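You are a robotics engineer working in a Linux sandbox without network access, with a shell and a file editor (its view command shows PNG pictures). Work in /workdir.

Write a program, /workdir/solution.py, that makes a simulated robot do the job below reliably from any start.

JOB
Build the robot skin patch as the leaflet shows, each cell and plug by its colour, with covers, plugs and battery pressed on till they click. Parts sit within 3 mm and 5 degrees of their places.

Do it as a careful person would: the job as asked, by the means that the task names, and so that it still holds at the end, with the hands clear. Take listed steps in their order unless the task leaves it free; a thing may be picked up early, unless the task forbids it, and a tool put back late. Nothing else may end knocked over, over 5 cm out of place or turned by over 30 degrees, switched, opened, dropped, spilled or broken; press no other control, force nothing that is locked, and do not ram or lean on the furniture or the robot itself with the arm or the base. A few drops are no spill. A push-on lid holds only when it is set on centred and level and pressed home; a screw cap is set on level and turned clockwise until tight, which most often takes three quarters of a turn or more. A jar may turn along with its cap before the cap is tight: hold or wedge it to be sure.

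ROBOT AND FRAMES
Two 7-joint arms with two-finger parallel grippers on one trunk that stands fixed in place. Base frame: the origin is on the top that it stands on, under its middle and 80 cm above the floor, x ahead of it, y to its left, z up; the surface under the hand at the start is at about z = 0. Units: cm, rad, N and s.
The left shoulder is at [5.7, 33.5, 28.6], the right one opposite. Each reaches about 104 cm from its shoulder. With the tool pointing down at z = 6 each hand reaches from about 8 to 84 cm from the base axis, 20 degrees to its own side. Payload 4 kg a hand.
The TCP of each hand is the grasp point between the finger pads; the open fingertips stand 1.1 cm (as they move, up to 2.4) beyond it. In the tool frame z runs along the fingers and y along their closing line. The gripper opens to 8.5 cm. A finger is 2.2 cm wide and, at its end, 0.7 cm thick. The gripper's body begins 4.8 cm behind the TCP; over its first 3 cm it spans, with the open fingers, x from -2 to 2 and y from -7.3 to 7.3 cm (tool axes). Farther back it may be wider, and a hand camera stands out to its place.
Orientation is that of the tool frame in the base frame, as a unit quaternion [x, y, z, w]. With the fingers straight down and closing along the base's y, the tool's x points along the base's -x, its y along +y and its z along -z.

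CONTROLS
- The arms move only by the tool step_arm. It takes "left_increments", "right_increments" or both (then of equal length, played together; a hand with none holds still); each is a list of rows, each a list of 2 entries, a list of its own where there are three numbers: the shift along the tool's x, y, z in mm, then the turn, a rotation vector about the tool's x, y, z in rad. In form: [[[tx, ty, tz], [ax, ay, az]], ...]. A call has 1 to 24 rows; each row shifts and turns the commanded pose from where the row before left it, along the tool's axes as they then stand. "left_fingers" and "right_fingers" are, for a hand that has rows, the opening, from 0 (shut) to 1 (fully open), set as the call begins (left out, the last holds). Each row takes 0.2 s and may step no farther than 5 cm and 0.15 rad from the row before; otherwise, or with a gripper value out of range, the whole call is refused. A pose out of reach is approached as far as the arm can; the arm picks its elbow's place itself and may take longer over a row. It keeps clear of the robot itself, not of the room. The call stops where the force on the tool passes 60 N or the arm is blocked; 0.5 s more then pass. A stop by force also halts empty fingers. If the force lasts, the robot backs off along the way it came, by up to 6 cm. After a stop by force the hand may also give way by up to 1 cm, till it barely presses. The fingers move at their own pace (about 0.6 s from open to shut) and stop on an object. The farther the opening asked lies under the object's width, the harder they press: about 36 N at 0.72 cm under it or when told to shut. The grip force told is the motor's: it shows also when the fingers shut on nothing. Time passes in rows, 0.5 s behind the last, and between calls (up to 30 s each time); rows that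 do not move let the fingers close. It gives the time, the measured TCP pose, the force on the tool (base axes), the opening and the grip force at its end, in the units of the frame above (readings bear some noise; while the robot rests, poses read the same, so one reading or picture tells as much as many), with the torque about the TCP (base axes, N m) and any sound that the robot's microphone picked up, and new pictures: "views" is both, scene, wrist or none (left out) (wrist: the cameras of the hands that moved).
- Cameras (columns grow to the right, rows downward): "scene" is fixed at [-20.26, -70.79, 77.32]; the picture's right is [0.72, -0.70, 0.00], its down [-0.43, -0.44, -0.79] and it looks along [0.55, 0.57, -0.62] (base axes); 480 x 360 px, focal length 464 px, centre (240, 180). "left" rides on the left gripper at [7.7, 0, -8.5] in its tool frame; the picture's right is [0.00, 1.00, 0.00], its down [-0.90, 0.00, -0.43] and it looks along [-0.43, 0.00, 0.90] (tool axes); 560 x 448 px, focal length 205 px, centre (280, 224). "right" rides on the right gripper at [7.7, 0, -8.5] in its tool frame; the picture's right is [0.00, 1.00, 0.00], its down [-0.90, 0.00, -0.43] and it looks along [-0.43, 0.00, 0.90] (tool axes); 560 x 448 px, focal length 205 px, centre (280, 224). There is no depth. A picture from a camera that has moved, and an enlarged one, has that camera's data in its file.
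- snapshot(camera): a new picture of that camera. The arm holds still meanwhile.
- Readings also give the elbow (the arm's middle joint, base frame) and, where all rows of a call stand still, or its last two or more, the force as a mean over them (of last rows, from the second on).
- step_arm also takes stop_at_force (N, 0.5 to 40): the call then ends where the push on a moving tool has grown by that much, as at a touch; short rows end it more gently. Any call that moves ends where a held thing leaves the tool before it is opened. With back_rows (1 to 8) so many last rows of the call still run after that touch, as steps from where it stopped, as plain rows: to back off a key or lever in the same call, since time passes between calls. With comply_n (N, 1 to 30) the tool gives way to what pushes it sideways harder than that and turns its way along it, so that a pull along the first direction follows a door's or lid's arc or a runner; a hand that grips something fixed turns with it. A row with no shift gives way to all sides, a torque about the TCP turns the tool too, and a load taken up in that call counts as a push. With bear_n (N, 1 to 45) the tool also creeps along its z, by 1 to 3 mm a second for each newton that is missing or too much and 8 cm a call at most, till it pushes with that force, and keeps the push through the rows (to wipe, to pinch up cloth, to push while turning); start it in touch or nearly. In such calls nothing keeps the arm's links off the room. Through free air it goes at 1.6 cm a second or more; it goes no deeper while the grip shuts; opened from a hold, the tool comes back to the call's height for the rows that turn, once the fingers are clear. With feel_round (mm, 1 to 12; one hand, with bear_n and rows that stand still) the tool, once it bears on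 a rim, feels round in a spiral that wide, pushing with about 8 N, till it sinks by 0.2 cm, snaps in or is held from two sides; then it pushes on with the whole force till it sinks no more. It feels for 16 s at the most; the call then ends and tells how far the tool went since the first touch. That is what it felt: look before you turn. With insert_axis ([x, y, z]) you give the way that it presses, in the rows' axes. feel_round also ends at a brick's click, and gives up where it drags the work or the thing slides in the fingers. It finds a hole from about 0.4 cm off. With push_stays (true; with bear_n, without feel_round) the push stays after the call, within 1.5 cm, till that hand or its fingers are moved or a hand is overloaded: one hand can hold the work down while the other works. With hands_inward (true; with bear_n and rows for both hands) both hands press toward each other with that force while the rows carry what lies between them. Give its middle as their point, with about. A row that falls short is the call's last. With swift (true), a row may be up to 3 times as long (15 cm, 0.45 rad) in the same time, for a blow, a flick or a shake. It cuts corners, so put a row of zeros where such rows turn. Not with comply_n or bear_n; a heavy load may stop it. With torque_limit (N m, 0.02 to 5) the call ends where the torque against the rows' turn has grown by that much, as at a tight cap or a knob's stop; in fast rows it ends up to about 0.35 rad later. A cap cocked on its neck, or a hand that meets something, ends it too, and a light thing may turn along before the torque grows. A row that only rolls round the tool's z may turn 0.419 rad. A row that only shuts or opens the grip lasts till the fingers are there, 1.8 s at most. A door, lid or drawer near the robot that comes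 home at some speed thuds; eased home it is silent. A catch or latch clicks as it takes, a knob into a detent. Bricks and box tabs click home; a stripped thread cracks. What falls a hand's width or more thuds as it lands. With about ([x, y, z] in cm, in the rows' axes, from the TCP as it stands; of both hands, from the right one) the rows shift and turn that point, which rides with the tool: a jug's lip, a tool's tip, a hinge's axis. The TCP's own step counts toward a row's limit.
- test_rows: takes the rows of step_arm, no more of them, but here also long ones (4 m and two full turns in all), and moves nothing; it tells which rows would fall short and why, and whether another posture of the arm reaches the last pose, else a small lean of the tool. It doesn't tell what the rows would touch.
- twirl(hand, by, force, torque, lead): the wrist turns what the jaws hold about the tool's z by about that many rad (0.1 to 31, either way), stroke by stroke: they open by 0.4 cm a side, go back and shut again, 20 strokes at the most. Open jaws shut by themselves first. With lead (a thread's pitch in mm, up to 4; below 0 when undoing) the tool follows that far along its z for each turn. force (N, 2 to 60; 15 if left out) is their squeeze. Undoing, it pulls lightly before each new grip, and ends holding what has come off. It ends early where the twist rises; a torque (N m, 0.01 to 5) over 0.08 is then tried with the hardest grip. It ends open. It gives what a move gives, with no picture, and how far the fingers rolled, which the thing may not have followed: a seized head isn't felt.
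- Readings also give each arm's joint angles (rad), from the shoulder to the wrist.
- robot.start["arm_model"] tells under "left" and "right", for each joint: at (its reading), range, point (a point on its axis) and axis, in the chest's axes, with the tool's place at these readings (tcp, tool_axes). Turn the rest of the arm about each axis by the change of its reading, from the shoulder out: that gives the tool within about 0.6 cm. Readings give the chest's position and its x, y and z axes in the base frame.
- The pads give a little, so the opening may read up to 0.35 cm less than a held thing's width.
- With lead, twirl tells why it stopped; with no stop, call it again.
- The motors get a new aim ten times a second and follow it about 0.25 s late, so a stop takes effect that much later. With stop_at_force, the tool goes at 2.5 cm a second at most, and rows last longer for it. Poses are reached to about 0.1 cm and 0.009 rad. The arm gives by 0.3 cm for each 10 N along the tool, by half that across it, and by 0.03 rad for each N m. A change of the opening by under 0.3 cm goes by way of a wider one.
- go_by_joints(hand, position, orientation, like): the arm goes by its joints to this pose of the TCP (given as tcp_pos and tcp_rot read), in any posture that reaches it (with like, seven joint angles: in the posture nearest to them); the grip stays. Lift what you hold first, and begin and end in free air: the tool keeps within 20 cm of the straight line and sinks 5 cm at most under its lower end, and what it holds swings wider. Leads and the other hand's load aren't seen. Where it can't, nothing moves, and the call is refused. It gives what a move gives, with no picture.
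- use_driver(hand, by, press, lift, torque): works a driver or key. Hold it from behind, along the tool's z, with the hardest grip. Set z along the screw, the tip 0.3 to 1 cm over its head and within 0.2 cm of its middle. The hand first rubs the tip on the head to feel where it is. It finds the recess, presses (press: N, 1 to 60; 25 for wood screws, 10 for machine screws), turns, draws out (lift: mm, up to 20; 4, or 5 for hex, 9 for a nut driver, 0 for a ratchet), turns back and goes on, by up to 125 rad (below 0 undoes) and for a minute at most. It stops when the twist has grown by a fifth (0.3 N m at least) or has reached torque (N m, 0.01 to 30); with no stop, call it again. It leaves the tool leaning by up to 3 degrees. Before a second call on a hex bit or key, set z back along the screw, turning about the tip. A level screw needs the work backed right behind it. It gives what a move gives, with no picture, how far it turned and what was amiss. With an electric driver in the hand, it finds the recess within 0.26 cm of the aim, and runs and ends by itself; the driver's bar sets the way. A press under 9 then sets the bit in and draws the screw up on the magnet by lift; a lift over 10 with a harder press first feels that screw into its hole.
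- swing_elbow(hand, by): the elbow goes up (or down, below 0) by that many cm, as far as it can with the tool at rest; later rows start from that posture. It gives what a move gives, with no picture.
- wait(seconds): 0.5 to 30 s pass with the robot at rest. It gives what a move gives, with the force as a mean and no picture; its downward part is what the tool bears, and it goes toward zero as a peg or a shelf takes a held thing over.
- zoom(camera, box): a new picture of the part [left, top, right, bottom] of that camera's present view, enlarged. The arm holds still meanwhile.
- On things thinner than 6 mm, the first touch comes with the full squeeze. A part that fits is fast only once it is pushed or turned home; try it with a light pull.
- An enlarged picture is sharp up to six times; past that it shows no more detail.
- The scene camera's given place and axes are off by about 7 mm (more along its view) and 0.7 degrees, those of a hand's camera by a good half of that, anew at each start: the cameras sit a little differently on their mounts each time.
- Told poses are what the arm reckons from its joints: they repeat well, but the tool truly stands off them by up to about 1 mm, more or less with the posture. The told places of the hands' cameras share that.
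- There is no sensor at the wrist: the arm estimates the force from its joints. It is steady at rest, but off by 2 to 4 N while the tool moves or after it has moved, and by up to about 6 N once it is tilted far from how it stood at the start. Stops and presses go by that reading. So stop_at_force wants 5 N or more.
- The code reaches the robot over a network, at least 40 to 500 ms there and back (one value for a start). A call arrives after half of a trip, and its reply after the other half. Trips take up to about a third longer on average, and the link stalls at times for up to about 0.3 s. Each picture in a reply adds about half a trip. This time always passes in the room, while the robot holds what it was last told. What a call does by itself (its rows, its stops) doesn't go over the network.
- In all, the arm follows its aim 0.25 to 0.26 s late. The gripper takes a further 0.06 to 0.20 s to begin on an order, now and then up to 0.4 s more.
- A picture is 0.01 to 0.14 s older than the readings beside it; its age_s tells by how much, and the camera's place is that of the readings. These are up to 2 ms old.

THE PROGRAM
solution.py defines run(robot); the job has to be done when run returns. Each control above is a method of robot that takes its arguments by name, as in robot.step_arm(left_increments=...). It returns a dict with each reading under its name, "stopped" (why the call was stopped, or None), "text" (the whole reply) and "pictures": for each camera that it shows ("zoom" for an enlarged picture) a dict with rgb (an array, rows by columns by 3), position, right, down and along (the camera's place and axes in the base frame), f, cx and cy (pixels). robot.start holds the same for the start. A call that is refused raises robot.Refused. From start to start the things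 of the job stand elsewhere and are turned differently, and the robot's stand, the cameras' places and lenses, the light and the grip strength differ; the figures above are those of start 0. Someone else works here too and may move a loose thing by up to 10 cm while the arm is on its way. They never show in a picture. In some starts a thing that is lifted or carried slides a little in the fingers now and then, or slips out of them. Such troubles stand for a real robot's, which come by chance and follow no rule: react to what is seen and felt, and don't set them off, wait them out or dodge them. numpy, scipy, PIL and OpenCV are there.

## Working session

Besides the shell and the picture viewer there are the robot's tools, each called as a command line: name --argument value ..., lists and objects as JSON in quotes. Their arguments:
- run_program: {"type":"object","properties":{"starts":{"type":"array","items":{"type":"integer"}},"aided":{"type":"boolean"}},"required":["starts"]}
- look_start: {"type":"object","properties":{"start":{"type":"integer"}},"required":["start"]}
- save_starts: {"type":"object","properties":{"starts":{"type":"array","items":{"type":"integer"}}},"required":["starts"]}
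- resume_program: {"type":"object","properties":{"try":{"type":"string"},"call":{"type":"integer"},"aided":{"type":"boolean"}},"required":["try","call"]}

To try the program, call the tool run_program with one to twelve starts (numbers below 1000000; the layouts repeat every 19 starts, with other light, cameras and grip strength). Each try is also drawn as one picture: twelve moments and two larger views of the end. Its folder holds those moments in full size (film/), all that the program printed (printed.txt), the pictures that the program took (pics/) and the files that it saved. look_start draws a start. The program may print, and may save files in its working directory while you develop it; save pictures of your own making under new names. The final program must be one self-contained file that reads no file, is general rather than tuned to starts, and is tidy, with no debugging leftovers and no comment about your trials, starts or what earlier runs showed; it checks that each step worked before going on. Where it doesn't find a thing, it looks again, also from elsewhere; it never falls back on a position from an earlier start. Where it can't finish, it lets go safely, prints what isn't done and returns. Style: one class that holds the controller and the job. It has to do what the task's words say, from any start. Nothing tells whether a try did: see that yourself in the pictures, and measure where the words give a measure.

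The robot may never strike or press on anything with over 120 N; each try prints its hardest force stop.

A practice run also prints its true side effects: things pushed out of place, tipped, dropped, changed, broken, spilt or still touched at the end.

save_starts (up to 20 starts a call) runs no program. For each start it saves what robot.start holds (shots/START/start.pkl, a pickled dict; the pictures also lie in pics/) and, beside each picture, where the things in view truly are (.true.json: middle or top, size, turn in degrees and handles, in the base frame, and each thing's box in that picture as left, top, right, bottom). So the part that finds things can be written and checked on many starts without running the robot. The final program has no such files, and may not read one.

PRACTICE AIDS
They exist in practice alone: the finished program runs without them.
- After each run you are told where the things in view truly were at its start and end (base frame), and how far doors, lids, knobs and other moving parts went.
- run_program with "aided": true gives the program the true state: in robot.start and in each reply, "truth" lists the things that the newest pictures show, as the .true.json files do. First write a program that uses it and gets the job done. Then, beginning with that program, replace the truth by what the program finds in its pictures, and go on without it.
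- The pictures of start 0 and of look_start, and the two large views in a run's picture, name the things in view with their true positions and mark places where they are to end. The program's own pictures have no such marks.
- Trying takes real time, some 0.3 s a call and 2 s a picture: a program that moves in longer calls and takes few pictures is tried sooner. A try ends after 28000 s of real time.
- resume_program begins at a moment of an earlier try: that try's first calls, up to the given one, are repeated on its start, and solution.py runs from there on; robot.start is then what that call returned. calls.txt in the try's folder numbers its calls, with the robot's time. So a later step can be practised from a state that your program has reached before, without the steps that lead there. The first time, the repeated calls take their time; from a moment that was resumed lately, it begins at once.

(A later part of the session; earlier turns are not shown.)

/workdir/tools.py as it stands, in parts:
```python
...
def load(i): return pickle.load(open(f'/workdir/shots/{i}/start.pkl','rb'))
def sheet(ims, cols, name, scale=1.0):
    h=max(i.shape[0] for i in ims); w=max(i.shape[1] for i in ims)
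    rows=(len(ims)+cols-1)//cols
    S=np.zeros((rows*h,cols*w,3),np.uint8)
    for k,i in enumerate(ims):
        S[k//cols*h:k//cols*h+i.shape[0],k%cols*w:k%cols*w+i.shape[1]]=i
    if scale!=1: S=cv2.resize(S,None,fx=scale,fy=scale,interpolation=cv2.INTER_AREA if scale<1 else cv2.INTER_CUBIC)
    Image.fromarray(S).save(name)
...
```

run_program --starts '[0]'

```text
start 0: the program ran to its end; ended at 275 s after 132 calls; force stops 0; side effects: none; picture: runs/007_start0/film.png
truly, at the start (base frame, cm): skin carrier middle [28.1, 2.6, 1.0], turned -90.0 degrees; range cell middle [27.5, 33.3, 1.5], turned 5.0 degrees; force cell middle [38.4, 29.1, 1.5], turned -90.0 degrees; heat cell middle [33.7, 46.0, 1.5], turned -104.0 degrees; force cell middle [27.7, 41.9, 1.5], turned -175.0 degrees; force cell middle [29.2, 27.9, 1.5], turned -89.0 degrees; range cell middle [38.3, 35.9, 1.5], turned -90.0 degrees; heat cell middle [33.3, 21.7, 1.5], turned -97.0 degrees; skin hub middle [22.7, -24.7, 1.5], turned -7.0 degrees; cell cover middle [40.8, -17.8, 1.4], turned -12.0 degrees; cell cover middle [37.3, -26.6, 1.5], turned -94.0 degrees; cell cover middle [38.6, -34.8, 1.5], turned -70.0 degrees; cell cover middle [36.0, -43.1, 1.5], turned 67.0 degrees; cell cover middle [30.3, -19.1, 1.5], turned -94.0 degrees; cell cover middle [29.8, -26.1, 1.5], turned -94.0 degrees; cell cover middle [29.3, -33.1, 1.5], turned -94.0 degrees
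truly, at the end (base frame, cm): skin carrier middle [28.1, 2.6, 1.0], turned -90.0 degrees; range cell middle [27.5, 33.3, 1.5], turned 5.0 degrees; force cell middle [38.4, 29.1, 1.5], turned -90.0 degrees; heat cell middle [33.7, 46.0, 1.5], turned -104.0 degrees; force cell middle [27.7, 41.9, 1.5], turned -175.0 degrees; force cell middle [29.2, 27.9, 1.5], turned -89.0 degrees; range cell middle [38.3, 35.9, 1.5], turned -90.0 degrees; heat cell middle [33.3, 21.7, 1.5], turned -97.0 degrees; skin hub middle [22.7, -24.7, 1.5], turned -7.0 degrees; cell cover middle [40.8, -17.8, 1.4], turned -12.0 degrees; cell cover middle [37.3, -26.6, 1.5], turned -94.0 degrees; cell cover middle [38.6, -34.8, 1.5], turned -70.0 degrees; cell cover middle [36.0, -43.1, 1.5], turned 67.0 degrees; cell cover middle [30.3, -19.1, 1.5], turned -94.0 degrees; cell cover middle [29.8, -26.1, 1.5], turned -94.0 degrees; cell cover middle [29.3, -33.1, 1.5], turned -94.0 degrees
```

```bash
cd /workdir; head -c 3300 runs/007_start0/log.txt; echo ...; grep -E "^go|skip" runs/007_start0/log.txt | head -8; grep skip runs/007_start0/log.txt; python3 -c "
from tools import *
L=pickle.load(open('runs/007_start0/exp1.pkl','rb'))
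print([l['tag'] for l in L])
sheet([np.clip(l['pic']['rgb']*1.7,0,255).astype('uint8') for l in L if l['tag'] in('grip',)]+[np.clip(l['pic']['rgb']*1.7,0,255).astype('uint8') for l in L if l['tag'] in('own',)][:2],3,'tmp/a.png')
"
```

```text
jump right 12.8 [0.037 0.005] [-0.01 -0.   -0.01  0.   -0.   -0.    0.01]
jump left 13.3 [0.046 0.004] [-0.04  0.   -0.03 -0.   -0.    0.    0.01]
['stopped', 'text', 'taken', 'pictures']
['stopped', 'text', 't', 'left_tcp_pos', 'left_tcp_rot', 'left_contact_force', 'left_ft_torque', 'left_grip_width', 'left_gripper_force', 'left_joint angles', 'left_elbow', 'right_tcp_pos', 'right_tcp_rot', 'right_contact_force', 'right_ft_torque', 'right_grip_width', 'right_gripper_force', 'right_joint angles', 'right_elbow', 'chest position', 'chest axes', 'pictures']
jump left 5.8 [0.057 0.004] [-0.03  0.   -0.03 -0.    0.02  0.01 -0.01]
  wait [28.08, 2.58, 17.5] [0.891, -0.454, -0.002, -0.001] [0.913, 0.326, -0.033, 1.934, 0.014, 0.885, -0.012]
  wait [28.08, 2.58, 17.5] [0.891, -0.454, -0.002, -0.001] [0.913, 0.326, -0.033, 1.934, 0.014, 0.885, -0.012]
  wait [28.08, 2.58, 17.5] [0.891, -0.454, -0.002, -0.001] [0.913, 0.326, -0.033, 1.934, 0.014, 0.885, -0.012]
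jump left 3.8 [0.071 0.003] [ 0.01  0.    0.01  0.   -0.   -0.    0.01]
  wait [28.05, 2.56, 17.45] [1.0, 0.022, 0.0, -0.002] [0.925, 0.326, -0.021, 1.937, 0.01, 0.881, -0.995]
jump left 6.5 [0.024 0.003] [-0.04  0.   -0.05  0.    0.02 -0.   -0.03]
  wait [28.03, 2.55, 17.44] [-0.561, 0.828, 0.0, 0.001] [0.887, 0.326, -0.072, 1.937, 0.033, 0.878, 0.972]
jump left 3.8 [0.028 0.005] [-0.03  0.   -0.04  0.    0.02 -0.   -0.02]
  wait [28.03, 2.53, 17.42] [-0.082, 0.997, -0.001, 0.003] [0.86, 0.326, -0.108, 1.939, 0.049, 0.874, 1.984]
jump left 12.4 [0.044 0.001] [ 0.04 -0.    0.04  0.   -0.02 -0.    0.02]
  wait [28.04, 2.56, 17.39] [0.876, 0.482, 0.002, 0.002] [0.895, 0.325, -0.063, 1.943, 0.031, 0.871, -1.981]
jump left 6.6 [0.035 0.003] [-0.02 -0.   -0.03  0.    0.02  0.   -0.02]
jump left 6.6 [0.037 0.005] [ 0.02  0.    0.02 -0.   -0.01  0.    0.02]
jump left 4.5 [0.046 0.004] [-0.   -0.    0.    0.    0.   -0.    0.01]
jump right 5.7 [0.051 0.005] [-0.02  0.   -0.02 -0.    0.01  0.01 -0.01]
  wait [28.1, 2.61, 17.56] [0.875, 0.484, -0.001, 0.002] [0.998, 0.41, -0.021, 1.798, 0.012, 0.937, -0.014]
  wait [28.1, 2.6, 17.55] [0.875, 0.484, -0.001, 0.002] [0.998, 0.41, -0.021, 1.798, 0.012, 0.937, -0.014]
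  wait [28.1, 2.6, 17.56] [0.875, 0.484, -0.001, 0.002] [0.998, 0.41, -0.021, 1.798, 0.012, 0.937, -0.014]
jump right 3.7 [0.024 0.004] [ 0.   -0.    0.01  0.   -0.   -0.    0.01]
  wait [28.12, 2.61, 17.56] [1.0, 0.014, 0.001, 0.002] [1.002, 0.408, -0.014, 1.799, 0.01, 0.935, -0.993]
jump right 6.6 [0.051 0.005] [-0.04  0.01 -0.07 -0.    0.04  0.01 -0.04]
  wait [28.11, 2.66, 17.54] [0.531, 0.848, -0.002, 0.004] [0.96, 0.414, -0.08, 1.794, 0.049, 0.941, 0.962]
jump right 3.7 [0.042 0.001] [-0.03  0.01 -0.05 -0.    0.02  0.   -0.02]
  wait [28.13, 2.66, 17.55] [0.041, 0.999, -0.005, 0.002] [0.927, 0.417, -0.126, 1.791, 0.073, 0.942, 1.974]
jump right 12.2 [0.044 0.002] [ 0.02  0.    0.04  0.   -0.02  0.    0.02]
  wait [28.15, 2.65, 17.5] [0.897, -0.442, 0.003, 0.004] [0.949, 0.417, -0.091, 1.791, 0.054, 0.944, -1.979]
jump right 6.5 [0.032 0.002] [-0.02  0.   -0.03 -0.    0.02  0.   -0.01]
jump right 6.5 [0.03  0.005] [-0.01 -0.   -0.02  0.    0.01 -0.01 -0.01]
jump right 11.5 [0.042 0.004] [ 0.02 -0.    0.02  0.    0.    0.    0.  ]
jump left 5.4 [0.054 0.006] [-0.02  0.   -0.02 -0.    0.01  ...
go left 6.0 [ 0.06 -0.09 -0.01] [-0.002 -0.004  0.004] None
go left 6.01 [-0.05  0.01  0.01] [-0.004 -0.006 -0.006] None
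go left 5.97 [-0.07 -0.04  0.03] [0.    0.001 0.005] None
go left 5.94 [-0.   -0.01 -0.02] [ 0.002  0.001 -0.005] None
go left 5.99 [-0.07  0.1   0.01] [ 0.004  0.002 -0.002] None
go left 5.96 [ 0.04 -0.07  0.03] [0.001 0.002 0.   ] None
go left 5.98 [-0.11 -0.04  0.01] [ 0.     0.003 -0.   ] None
go left 5.97 [ 0.01  0.07 -0.01] [0.    0.001 0.002] None
skip black -0.6
['cal', 'cal', 'cal', 'cal', 'cal', 'cal2', 'cal2', 'cal', 'cal', 'cal', 'cal', 'cal', 'cal2', 'cal2', 'cell', 'cell', 'cell', 'black', 'yellow', 'red', 'ring', 'black', 'yellow', 'red', 'ring', 'cover', 'cover', 'cover', 'hub', 'battery', 'hub', 'battery', 'hub', 'battery', 'grip', 'own', 'grip', 'own', 'grip', 'own', 'grip', 'own']
```

View /workdir/tmp/a.png

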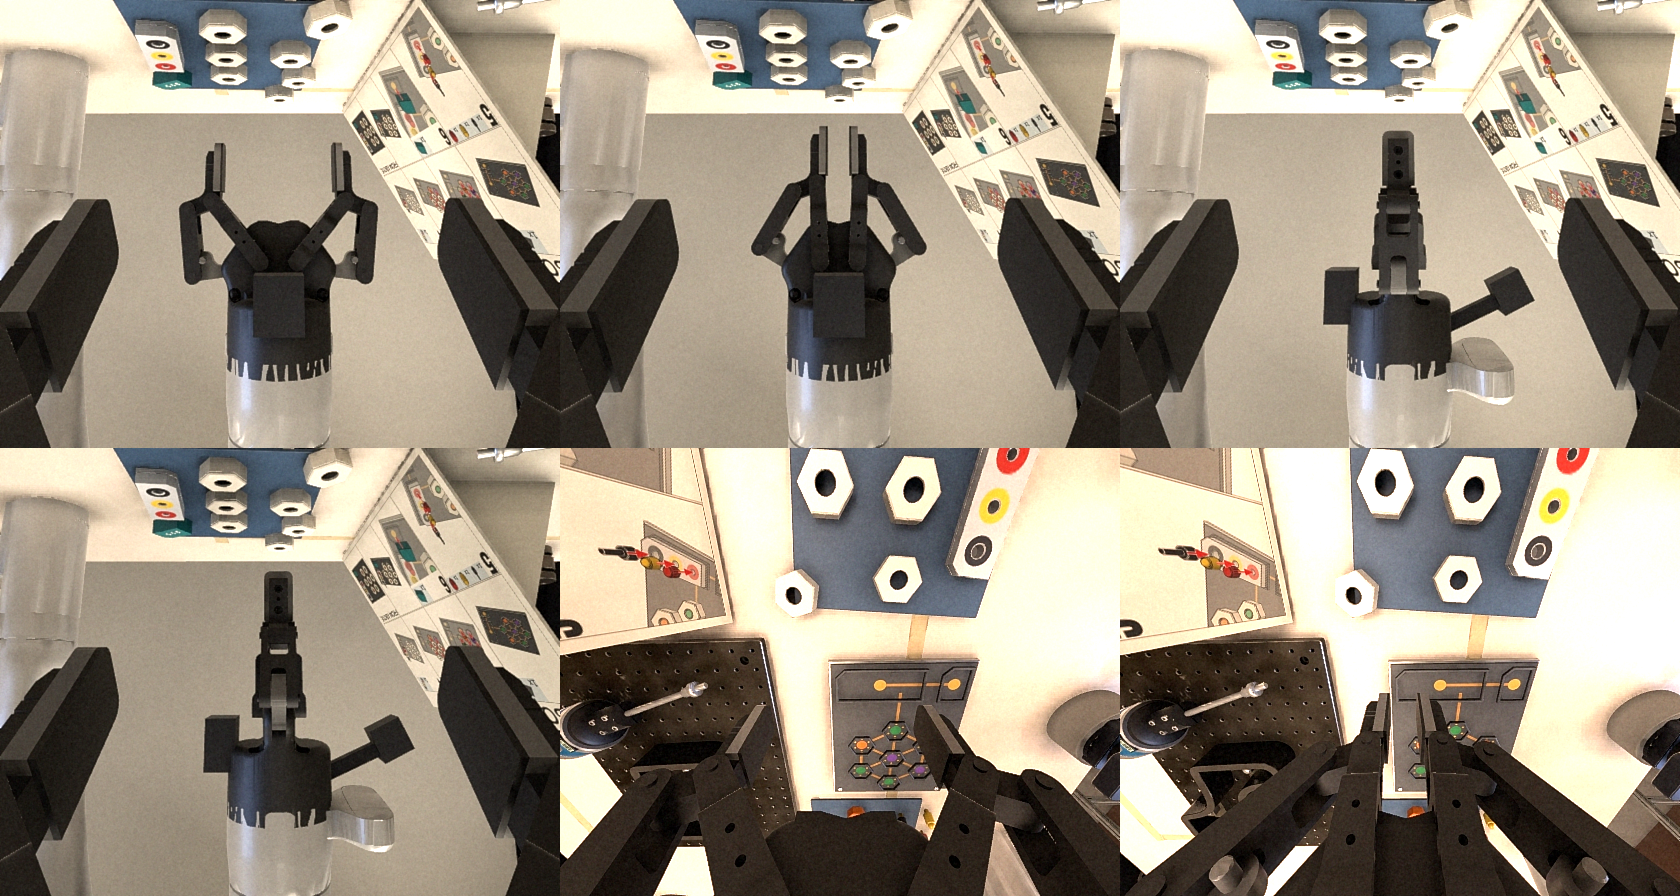

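```bash
cd /workdir && ls -la . src runs tmp | head -120 && cat tools.py && cat src/a_geom.py
```

```text
.:
total 64
drwxr-xr-x  8 agent agent 4096 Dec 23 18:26 .
drwxr-xr-x 22 root  root  4096 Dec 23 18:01 ..
-rw-r--r--  1 agent agent 3179 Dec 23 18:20 ba0.py
-rw-r--r--  1 agent agent 2347 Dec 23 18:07 base.py
-rw-r--r--  1 agent agent  926 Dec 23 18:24 kin0.py
drwxr-xr-x  2 agent agent 4096 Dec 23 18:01 pics
drwxr-xr-x 24 agent agent 4096 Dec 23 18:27 runs
drwxr-xr-x 21 agent agent 4096 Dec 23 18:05 shots
-rw-r--r--  1 agent agent 9881 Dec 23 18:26 solution.py
drwxr-xr-x  2 agent agent 4096 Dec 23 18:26 src
drwxr-xr-x  3 agent agent 4096 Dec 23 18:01 start0
-rw-r--r--  1 agent agent 3244 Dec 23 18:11 survey.py
drwxr-xr-x  2 agent agent 4096 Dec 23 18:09 tmp
-rw-r--r--  1 agent agent 1708 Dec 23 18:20 tools.py

runs:
total 96
drwxr-xr-x 24 agent agent 4096 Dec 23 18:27 .
drwxr-xr-x  8 agent agent 4096 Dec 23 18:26 ..
drwxr-xr-x  4 agent agent 4096 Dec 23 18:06 002_start0
drwxr-xr-x  4 agent agent 4096 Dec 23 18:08 003_start0
drwxr-xr-x  4 agent agent 4096 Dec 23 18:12 004_start0
drwxr-xr-x  4 agent agent 4096 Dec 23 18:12 004_start1
drwxr-xr-x  4 agent agent 4096 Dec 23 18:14 005_start10
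drwxr-xr-x  4 agent agent 4096 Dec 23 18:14 005_start2
drwxr-xr-x  4 agent agent 4096 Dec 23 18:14 005_start3
drwxr-xr-x  4 agent agent 4096 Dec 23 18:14 005_start4
drwxr-xr-x  4 agent agent 4096 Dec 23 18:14 005_start5
drwxr-xr-x  4 agent agent 4096 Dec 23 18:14 005_start6
drwxr-xr-x  4 agent agent 4096 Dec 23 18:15 005_start7
drwxr-xr-x  4 agent agent 4096 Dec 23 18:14 005_start8
drwxr-xr-x  4 agent agent 4096 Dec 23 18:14 005_start9
drwxr-xr-x  4 agent agent 4096 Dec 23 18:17 006_start11
drwxr-xr-x  4 agent agent 4096 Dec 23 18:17 006_start12
drwxr-xr-x  4 agent agent 4096 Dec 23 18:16 006_start13
drwxr-xr-x  4 agent agent 4096 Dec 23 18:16 006_start14
drwxr-xr-x  4 agent agent 4096 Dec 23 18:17 006_start15
drwxr-xr-x  4 agent agent 4096 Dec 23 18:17 006_start16
drwxr-xr-x  4 agent agent 4096 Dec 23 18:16 006_start17
drwxr-xr-x  4 agent agent 4096 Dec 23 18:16 006_start18
drwxr-xr-x  4 agent agent 4096 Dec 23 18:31 007_start0

src:
total 32
drwxr-xr-x 2 agent agent 4096 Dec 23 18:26 .
drwxr-xr-x 8 agent agent 4096 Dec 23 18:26 ..
-rw-r--r-- 1 agent agent 5249 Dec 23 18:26 a_geom.py
-rw-r--r-- 1 agent agent 5356 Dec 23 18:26 b_view.py
-rw-r--r-- 1 agent agent 4632 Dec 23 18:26 exp1.py

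tmp:
total 11416
drwxr-xr-x 2 agent agent    4096 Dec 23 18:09 .
drwxr-xr-x 8 agent agent    4096 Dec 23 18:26 ..
-rw-r--r-- 1 agent agent 2358916 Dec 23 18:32 a.png
-rw-r--r-- 1 agent agent 2934195 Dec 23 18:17 b.png
-rw-r--r-- 1 agent agent 3166604 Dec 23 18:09 c.png
-rw-r--r-- 1 agent agent 3215089 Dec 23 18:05 scenes.png
import pickle, json, numpy as np, cv2
from PIL import Image
def load(i): return pickle.load(open(f'/workdir/shots/{i}/start.pkl','rb'))
def sheet(ims, cols, name, scale=1.0):
    h=max(i.shape[0] for i in ims); w=max(i.shape[1] for i in ims)
    rows=(len(ims)+cols-1)//cols
    S=np.zeros((rows*h,cols*w,3),np.uint8)
    for k,i in enumerate(ims):
        S[k//cols*h:k//cols*h+i.shape[0],k%cols*w:k%cols*w+i.shape[1]]=i
    if scale!=1: S=cv2.resize(S,None,fx=scale,fy=scale,interpolation=cv2.INTER_AREA if scale<1 else cv2.INTER_CUBIC)
    Image.fromarray(S).save(name)
import glob
def survey(i):
    return pickle.load(open(sorted(glob.glob(f'/workdir/runs/00[456]_start{i}/survey.pkl'))[-1],'rb'))
def proj(pic, P):
    d = np.asarray(P, float) - pic['position']
    z = d @ pic['along']
    return np.stack([pic['cx'] + pic['f'] * (d @ pic['right']) / z, pic['cy'] + pic['f'] * (d @ pic['down']) / z], -1)
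def ortho(pic, c, yaw, z, w, h, k, grid=1):
    X, Y = np.meshgrid((np.arange(int(w*k))+.5)/k - w/2, h/2-(np.arange(int(h*k))+.5)/k)
    P = np.stack([c[0]+np.cos(yaw)*X-np.sin(yaw)*Y, c[1]+np.sin(yaw)*X+np.cos(yaw)*Y, np.full_like(X,z)],-1)
    uv = (proj(pic,P)-.5).astype(np.float32)
    im = cv2.remap(pic['rgb'], uv[...,0], uv[...,1], cv2.INTER_CUBIC)
    if grid:
        for x in np.arange(-int(w/2),int(w/2)+1,grid):
            for y in np.arange(-int(h/2),int(h/2)+1,grid):
                cv2.circle(im,(int((x+w/2)*k),int((h/2-y)*k)),1 if x and y else 2,(0,255,255),-1)
    return im
def loadpic(path):
    p = {k:(np.array(v) if isinstance(v,list) else v) for k,v in json.load(open(path+'.json')).items()}
    p['rgb'] = np.array(Image.open(path+'.png').convert('RGB'))
    return p
from types import SimpleNamespace as Record

import cv2
import numpy as np
from scipy.ndimage import gaussian_filter1d
from scipy.optimize import least_squares
from scipy.spatial.transform import Rotation

UP = np.array([0.0, 0.0, 1.0])


# ---------------------------------------------------------------- poses (4 x 4, cm)

def pose(xyz=(0, 0, 0), turn=(0, 0, 0)):
    """A pose from a place and a rotation vector."""
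    T = np.eye(4)
    T[:3, :3] = cv2.Rodrigues(np.array(turn, float))[0]
    T[:3, 3] = xyz
    return T


def spin(angle):
    return pose(turn=(0, 0, angle))


def lean(angle):
    return pose(turn=(0, angle, 0))


def shifted(T, by):
    return pose(by) @ T


def inv(T):
    out = np.eye(4)
    out[:3, :3] = T[:3, :3].T
    out[:3, 3] = -T[:3, :3].T @ T[:3, 3]
    return out


def apply(T, points):
    return np.asarray(points, float) @ T[:3, :3].T + T[:3, 3]


def turn_of(T):
    return Rotation.from_matrix(T[:3, :3]).as_rotvec()


def gap(A, B):
    """Distance and angle between two poses."""
    return np.linalg.norm(A[:3, 3] - B[:3, 3]), np.linalg.norm(turn_of(inv(A) @ B))


def unit(v):
    v = np.asarray(v, float)
    return v / np.maximum(np.linalg.norm(v, axis=-1, keepdims=True), 1e-9)


def wrap(angle):
    return (angle + np.pi) % (2 * np.pi) - np.pi


def tool_down(xyz, heading, tilt=0.0):
    """The tool pointing down with its camera toward heading; a positive tilt lowers the camera."""
    return pose(xyz) @ spin(heading) @ lean(tilt) @ pose(turn=(np.pi, 0, 0))


# ---------------------------------------------------------------- shapes

def ngon(radius, n=40, phase=0.0):
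    a = phase + 2 * np.pi * np.arange(n) / n
    return radius * np.c_[np.cos(a), np.sin(a)]


def hexagon(across):
    """A hexagon with flats that face along x."""
    return ngon(across / np.sqrt(3), 6, np.pi / 6)


def keyed(width, length, cut):
    """A rectangle with its (+x, +y) corner cut off."""
    x, y = width / 2, length / 2
    return np.array([[-x, -y], [x, -y], [x, y - cut], [x - cut, y], [-x, y]])


def rectangle(width, length):
    return np.array([[-1, -1], [1, -1], [1, 1], [-1, 1]]) * [width / 2, length / 2]


def at_height(outline, z):
    return np.c_[outline, np.full(len(outline), z)]


def edge_samples(starts, ends, side1, side2, smooth, spacing):
    """Rows of point, direction, the two faces' normals and whether the edge shows only as an outline."""
    rows = []
    for a, b, n1, n2 in zip(starts, ends, side1, side2):
        count = max(1, int(np.linalg.norm(b - a) / spacing))
        points = a + ((np.arange(count) + 0.5) / count)[:, None] * (b - a)
        rows.append(np.c_[points, np.tile(np.r_[unit(b - a), n1, n2, smooth], (count, 1))])
    return np.vstack(rows)


def mark(outline, z, spacing=0.15):
    """The edge of a flat mark on an upward face."""
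    ring = at_height(outline, z)
    ups = np.tile(UP, (len(ring), 1))
    return edge_samples(ring, np.roll(ring, -1, 0), ups, ups, 0, spacing)


def solid(*rings, spacing=0.15, dome=None):
    """A convex solid from (outline, height) rings, bottom first; rings from index dome on are rounded."""
    rings = [at_height(outline, z) for outline, z in rings]
    n = len(rings[0])
    bands = [unit(np.cross(np.roll(a, -1, 0) - a, b - a)) for a, b in zip(rings, rings[1:])]
    faces = [np.tile(-UP, (n, 1))] + bands + [np.tile(UP, (n, 1))]
    edges = [edge_samples(ring, np.roll(ring, -1, 0), faces[k], faces[k + 1], dome is not None and k >= dome, spacing)
             for k, ring in enumerate(rings)]
    edges += [edge_samples(a, b, band, np.roll(band, 1, 0), n > 8, spacing)
              for a, b, band in zip(rings, rings[1:], bands) if np.linalg.norm(b[0] - a[0]) > spacing]
    normals = np.vstack([-UP] + bands + [UP])
    anchors = np.vstack([rings[0][0]] + rings[:-1] + [rings[-1][0]])
    corners = np.vstack(rings)
    middle = (corners.min(0) + corners.max(0)) / 2
    return Record(edges=np.vstack(edges), normals=normals, offsets=(normals * anchors).sum(1), corners=corners,
                  middle=middle, radius=np.linalg.norm(corners - middle, axis=1).max())


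def shape(solids, marks=()):
    return Record(solids=solids, edges=np.vstack([s.edges for s in solids] + list(marks)))


def moved_edges(edges, T):
    out = edges.copy()
    out[:, :12] = (edges[:, :12].reshape(-1, 4, 3) @ T[:3, :3].T).reshape(-1, 12)
    out[:, :3] += T[:3, 3]
    return out


def hidden(points, eye, blockers, margin):
    """Which points have one of the blockers, (pose, solids) pairs grown by margin, between them and the eye."""
    out = np.zeros(len(points), bool)
    for T, solids in blockers:
        back = inv(T)
        P, E = apply(back, points), apply(back, eye)
        ways = unit(E - P)
        for s in solids:
            near = np.flatnonzero(~out & (np.linalg.norm(np.cross(s.middle - P, ways), axis=1) < s.radius + 2 * abs(margin)))
            depth = s.offsets + margin - P[near] @ s.normals.T
            rate = (E - P[near]) @ s.normals.T
            t = depth / np.where(np.abs(rate) < 1e-9, 1e-9, rate)
            enter = np.where(rate < 0, t, 0).max(1, initial=0)
            leave = np.where(rate >= 0, t, 1).min(1, initial=1)
            out[near[enter < leave]] = True
    return out
```

```bash
cd /workdir && cat src/b_view.py && cat src/exp1.py
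```

```text
# ---------------------------------------------------------------- pictures

def project(view, points):
    q = apply(view.back, points)
    return view.centre + view.f * q[..., :2] / np.maximum(q[..., 2:], 1e-3)


def on_level(view, pixels, z):
    """Where the rays through these pixels meet the height z."""
    pixels = np.asarray(pixels, float)
    rays = np.concatenate([(pixels - view.centre) / view.f, np.ones(pixels.shape[:-1] + (1,))], -1) @ view.pose[:3, :3].T
    return view.eye + rays * (z - view.eye[2]) / np.minimum(rays[..., 2:], -1e-3)


def sample(image, pixels):
    grid = (pixels - 0.5).astype(np.float32)
    return cv2.remap(image, grid[..., 0], grid[..., 1], cv2.INTER_LINEAR, borderMode=cv2.BORDER_REPLICATE)


def inside(view, pixels, border=3):
    return ((pixels > border) & (pixels < np.array(view.rgb.shape[1::-1]) - border)).all(-1)


def scan_edges(view, model, T, reach, blockers):
    """Looks across each visible edge of the model for the picture's edges, up to reach cm away."""
    edges = moved_edges(model.edges, T)
    sight = unit(view.eye - edges[:, :3])
    facing1, facing2 = (edges[:, 6:9] * sight).sum(1) > 0, (edges[:, 9:12] * sight).sum(1) > 0
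    shown = np.where(edges[:, 12] > 0, facing1 != facing2, facing1 | facing2)
    shown &= inside(view, project(view, edges[:, :3])) & (np.abs((edges[:, 3:6] * sight).sum(1)) < 0.97)
    index = np.flatnonzero(shown)
    P = edges[index, :3]
    index = index[~(hidden(P, view.eye, [(T, model.solids)], -0.01) | hidden(P, view.eye, view.hand + blockers, 0.08))]
    if len(index) < 8:
        return None
    P, along = edges[index, :3], edges[index, 3:6]
    pixels = project(view, P)
    along = unit(project(view, P + 0.01 * along) - pixels)
    across = along[:, ::-1] * [1, -1]
    scale = view.f / np.median(apply(view.back, P)[:, 2])
    half = int(reach * scale) + 4
    steps = np.arange(-half, half + 1.0)
    lines = pixels[:, None] + steps[None, :, None] * across[:, None]
    stride = max(1.0, 0.03 * scale)
    profile = sum(sample(view.tones, lines + k * stride * along[:, None]) for k in (-1, 0, 1)) / 3
    slope = np.linalg.norm(gaussian_filter1d(profile, 1.0, axis=1, order=1), axis=2)
    before, here, after = slope[:, :-2], slope[:, 1:-1], slope[:, 2:]
    peaks = np.where((here > before) & (here >= after), here, 0)
    offsets = steps[1:-1] + 0.5 * (before - after) / np.minimum(before - 2 * here + after, -1e-9)
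    best = np.argsort(-peaks, axis=1)[:, :6]
    strength = np.take_along_axis(peaks, best, 1)
    floor = 3.5 * np.percentile(slope, 30) + 0.002
    weights = strength ** 2 / (strength ** 2 + floor ** 2) * (0.5 + 0.5 * strength / (strength + 5 * floor))
    places = (pixels * across).sum(1)[:, None] + np.take_along_axis(np.clip(offsets, -half, half), best, 1)
    return Record(view=view, index=index, points=model.edges[index, :3], across=across, places=places,
                  weights=weights, scale=scale)


def misses(scan, T):
    """How far, in cm, each found edge lies from the model's edge at pose T."""
    return (scan.places - (project(scan.view, apply(T, scan.points)) * scan.across).sum(1)[:, None]) / scan.scale


def support(scans, T):
    """The share of the model's visible edges that the pictures confirm."""
    return np.mean([(s.weights * np.exp(-0.5 * (misses(s, T) / (0.01 + 0.6 / s.scale)) ** 2)).max(1).mean() for s in scans])


def settle(scans, T, widths, prior, stiffness):
    """Moves the pose onto the found edges, matching them within ever smaller widths."""
    for width in widths:
        H = np.zeros((6, 6))
        g = np.zeros(6)
        for s in scans:
            sigma = max(width, 0.006 + 0.45 / s.scale)
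            miss = misses(s, T)
            share = s.weights * np.exp(-0.5 * (miss / sigma) ** 2)
            share /= share.sum(1, keepdims=True) + 0.15
            P = apply(T, s.points)
            q = apply(s.view.back, P)
            slope = np.c_[s.across, -(s.across * q[:, :2]).sum(1) / q[:, 2]] * (s.view.f / s.scale / q[:, 2:])
            slope = slope @ s.view.back[:3, :3]
            J = np.c_[slope, np.cross(P - T[:3, 3], slope)] / (3 * sigma)
            H += J.T @ (J * share.sum(1)[:, None])
            g += J.T @ (share * miss).sum(1) / (3 * sigma)
        off = np.r_[prior[:3, 3] - T[:3, 3], cv2.Rodrigues(prior[:3, :3] @ T[:3, :3].T)[0].ravel()]
        step = np.linalg.solve(H + stiffness, g + stiffness @ off)
        T = pose(T[:3, 3] + step[:3], step[3:]) @ pose(-T[:3, 3]) @ T
    return T


def leeway(shift, turn, axes=np.eye(4)):
    """How firmly a fit keeps to its prior: the spreads of place and turn along the given axes."""
    R = np.kron(np.eye(2), axes[:3, :3])
    return R @ np.diag(1 / np.r_[np.ones(3) * shift, np.ones(3) * turn] ** 2) @ R.T


def fit(views, model, T, reach, stiffness, blockers=(), prior=None):
    """The model's pose near T that best fits the pictures' edges, and how well it does."""
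    prior = T if prior is None else prior
    for span in (reach, reach / 2.5, reach / 6):
        scans = [s for s in (scan_edges(v, model, T, 1.5 * span + 0.05, list(blockers)) for v in views) if s]
        if not scans:
            return T, 0.0
        T = settle(scans, T, np.geomspace(span / 2, span / 10, 6), prior, stiffness)
    T = settle(scans, T, [0] * 4, prior, stiffness)
    return T, support(scans, T)
import pickle
def mat(rep,h):
    T=np.eye(4); T[:3,:3]=Rotation.from_quat(rep[h+'_tcp_rot']).as_matrix(); T[:3,3]=rep[h+'_tcp_pos']; return T
def ik(h,T):
    S=np.array([6,33 if h=='left' else -33,28.58]); L1,L2,L3=42.08,31.43,30.95
    w=T[:3,3]-L3*T[:3,2]-S; d=np.linalg.norm(w)
    a4=np.arccos(np.clip((d*d-L1*L1-L2*L2)/(2*L1*L2),-1,1)); a1=np.arctan2(w[1],w[0])
    a2=np.arccos(w[2]/d)-np.arctan2(L2*np.sin(a4),L1+L2*np.cos(a4))
    R=(inv(spin(a1)@lean(a2+a4))@T@spin(np.pi))[:3,:3]
    a5,a6,a7=Rotation.from_matrix(R).as_euler('ZYZ')
    s=1 if h=='left' else -1
    return np.array([-s*a1,a2,0,a4,s*a5,a6,s*a7])
class X:
    def __init__(s,r): s.r=r; s.last=r.start; s.log=[]
    def jump(s,h,T,like=None):
        q=ik(h,T) if like is None else like
        t=s.last['t']
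        s.last=s.r.go_by_joints(hand=h,position=T[:3,3].tolist(),orientation=Rotation.from_matrix(T[:3,:3]).as_quat().tolist(),like=list(map(float,q)))
        print('jump',h,round(s.last['t']-t,1),np.round(gap(mat(s.last,h),T),3),np.round(s.last[h+'_joint angles']-q,2),file=s.f)
    def go(s,h,T,zeros=1,**kw):
        A=mat(s.last,h); d,a=gap(A,T); n=int(max(1,np.ceil(d/4),np.ceil(a/.13))); rv=turn_of(inv(A)@T); rows=[]
        for k in range(n):
            R=(A@pose(turn=rv*k/n))[:3,:3]; rows.append([(R.T@(T[:3,3]-A[:3,3])/n*10).tolist(),(rv/n).tolist()])
        rows+=[[[0,0,0],[0,0,0]]]*zeros
        s.last=s.r.step_arm(**{h+'_increments':rows},**kw)
        print('go',h,round(d,2),np.round(mat(s.last,h)[:3,3]-T[:3,3],2),np.round(turn_of(mat(s.last,h)@inv(T)),3),s.last['stopped'],file=s.f)
    def wait(s,t=.5): s.last=s.r.wait(seconds=t)
    def shot(s,h,P=None,k=6,tag=''):
        if P is None: box=[120,0,440,256] if k==1.75 else [0,0,560,448]
        else:
            q=apply(inv(mat(s.last,h)@pose([7.7,0,-8.45],[-.349,-.349,1.543])),P); u=280+205*q[0]/q[2]; v=224+205*q[1]/q[2]
            w,hh=560/k,448/k; l=min(max(u-w/2,0),560-w); t=min(max(v-hh/2,0),448-hh); box=[l,t,l+w,t+hh]
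        pic=s.r.zoom(camera=h,box=box)['pictures']['zoom']
        s.log.append(dict(hand=h,tag=tag,pic=pic,move={k:v for k,v in s.last.items() if k not in('pictures','truth')}))
def run(robot):
    x=X(robot); x.f=open('log.txt','w'); pi=np.pi
    x.jump('right',tool_down([32,-40,30],-2.0)); x.jump('left',tool_down([32,40,30],2.0))
    r=robot.snapshot(camera='left'); print(list(r.keys()),file=x.f); print(list(x.last.keys()),file=x.f)
    C=np.array([28.1,2.6,1.5])
    for h in ('left','right'):
        q=None
        for k,hd in enumerate((0.,-1.,1.,2.,-2.)):
            T=tool_down(C+[0,0,16],0); q0=ik(h,T); sg=1 if h=='left' else -1
            if k: 
                q=np.array(x.last[h+'_joint angles']); T=mat(x.last,h)@spin(sg*(hd-q[6])); q[6]=hd
                x.jump(h,T,q)
            else: x.jump(h,T@spin(sg*(hd-q0[6])))
            for j in range(3 if k==0 else 1):
                x.wait(); print('  wait',x.last[h+'_tcp_pos'],x.last[h+'_tcp_rot'],x.last[h+'_joint angles'],file=x.f)
            x.shot(h,None,1.75,'cal')
        for T in (tool_down(C+[0,0,11],q0[0]*-sg,0.4),tool_down(C+[0,0,13],q0[0]*-sg+1.5,-0.3)):
            x.jump(h,T); x.wait(); x.shot(h,None,1.75,'cal2')
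        x.jump(h,tool_down([32,40*sg,30],2.0*sg))
    # close-ups
    def round_(h,tag,P,k,poses):
        for hd,tilt,dist in poses:
            T=tool_down([0,0,0],hd,tilt); T[:3,3]=np.array(P)-T[:3,:3]@[2.5,0,dist]
            if ik(h,T)[3]>2.5 or ik(h,T)[3]<.1: print('skip',tag,hd,file=x.f); continue
            x.jump(h,shifted(T,[0,0,6])); x.go(h,T); x.wait(); x.shot(h,P,k,tag)
            for t2,P2,k2 in more.get(tag,[]): x.shot(h,P2,k2,t2)
            x.go(h,shifted(T,[0,0,6]))
    more={'black':[('yellow',[19.3,23,1.5],5),('red',[19,30.3,1.5],5),('ring',[24,25.5,1],6)],'hub':[('battery',[21.5,-34,1.5],4)]}
    round_('left','cell',[38.4,29.1,1.6],5,[(0,0,7),(1.6,0.3,8),(-1.9,0.3,8)])
    round_('left','black',[24.2,22.5,3],4,[(0,0.5,10),(-1.5,0.1,11),(-.6,0,10)])
    x.jump('left',tool_down([32,40,30],2.0))
    round_('right','cover',[37.3,-26.6,1.6],4,[(0,0,7),(1.6,0.3,8),(-1.9,0.3,8)])
    round_('right','hub',[22.7,-24.7,1.6],2.5,[(0,0.45,10),(0.9,0.3,11),(0.3,0.1,13)])
    # the gripper seen by the other hand
    x.jump('right',tool_down([36,-12,16],-1.57))
    x.jump('left',tool_down([36,12,22],1.57,0.9))
    for hd in (-1.57,0.):
        x.jump('right',tool_down([36,-12,16],hd))
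        for f in (1,.2):
            x.go('right',mat(x.last,'right'),zeros=4,right_fingers=f); x.shot('left',[36,-12,21],2.2,'grip'); x.shot('right',None,1,'own')
    pickle.dump(x.log,open('exp1.pkl','wb')); x.f.close()
```

```bash
cd /workdir && cat > dev.py <<'EOF'
import pickle, sys, time
from tools import *
def srcs(*names):
    return ''.join(open('/workdir/src/'+n+'.py').read() for n in names)
EOF
python -c "
from tools import *
L=pickle.load(open('runs/007_start0/exp1.pkl','rb'))
for i,l in enumerate(L): print(i,l['hand'],l['tag'],round(l['pic']['f']),end=' | ')
sheet([l['pic']['rgb'] for l in L if l['tag'] in ('cell','cover','hub','battery')],3,'tmp/a.png',0.9)
sheet([l['pic']['rgb'] for l in L if l['tag'] in ('black','yellow','red','ring')],4,'tmp/b.png',0.8)
"; ls runs/007_start0; ls runs/002_start0 runs/002_start0/pics | head -40
```

```text
0 left cal 359 | 1 left cal 359 | 2 left cal 359 | 3 left cal 359 | 4 left cal 359 | 5 left cal2 359 | 6 left cal2 359 | 7 right cal 359 | 8 right cal 359 | 9 right cal 359 | 10 right cal 359 | 11 right cal 359 | 12 right cal2 359 | 13 right cal2 359 | 14 left cell 1025 | 15 left cell 1025 | 16 left cell 1025 | 17 left black 820 | 18 left yellow 1025 | 19 left red 1025 | 20 left ring 1231 | 21 left black 820 | 22 left yellow 1025 | 23 left red 1025 | 24 left ring 1231 | 25 right cover 820 | 26 right cover 820 | 27 right cover 820 | 28 right hub 513 | 29 right battery 820 | 30 right hub 513 | 31 right battery 820 | 32 right hub 513 | 33 right battery 820 | 34 left grip 451 | 35 right own 205 | 36 left grip 451 | 37 right own 205 | 38 left grip 451 | 39 right own 205 | 40 left grip 451 | 41 right own 205 | calls.txt
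exp1.pkl
film
film.png
log.txt
pics
printed.txt
solution.py
runs/002_start0:
calls.txt
film
film.png
pics
printed.txt
solution.py

runs/002_start0/pics:
000_left.json
000_left.png
000_right.json
000_right.png
000_scene.json
000_scene.png
001_zoom.json
001_zoom.png
003_right.json
003_right.png
004_zoom.json
004_zoom.png
006_right.json
006_right.png
009_left.json
009_left.png
010_zoom.json
010_zoom.png
011_zoom.json
011_zoom.png
013_left.json
013_left.png
014_zoom.json
014_zoom.png
```

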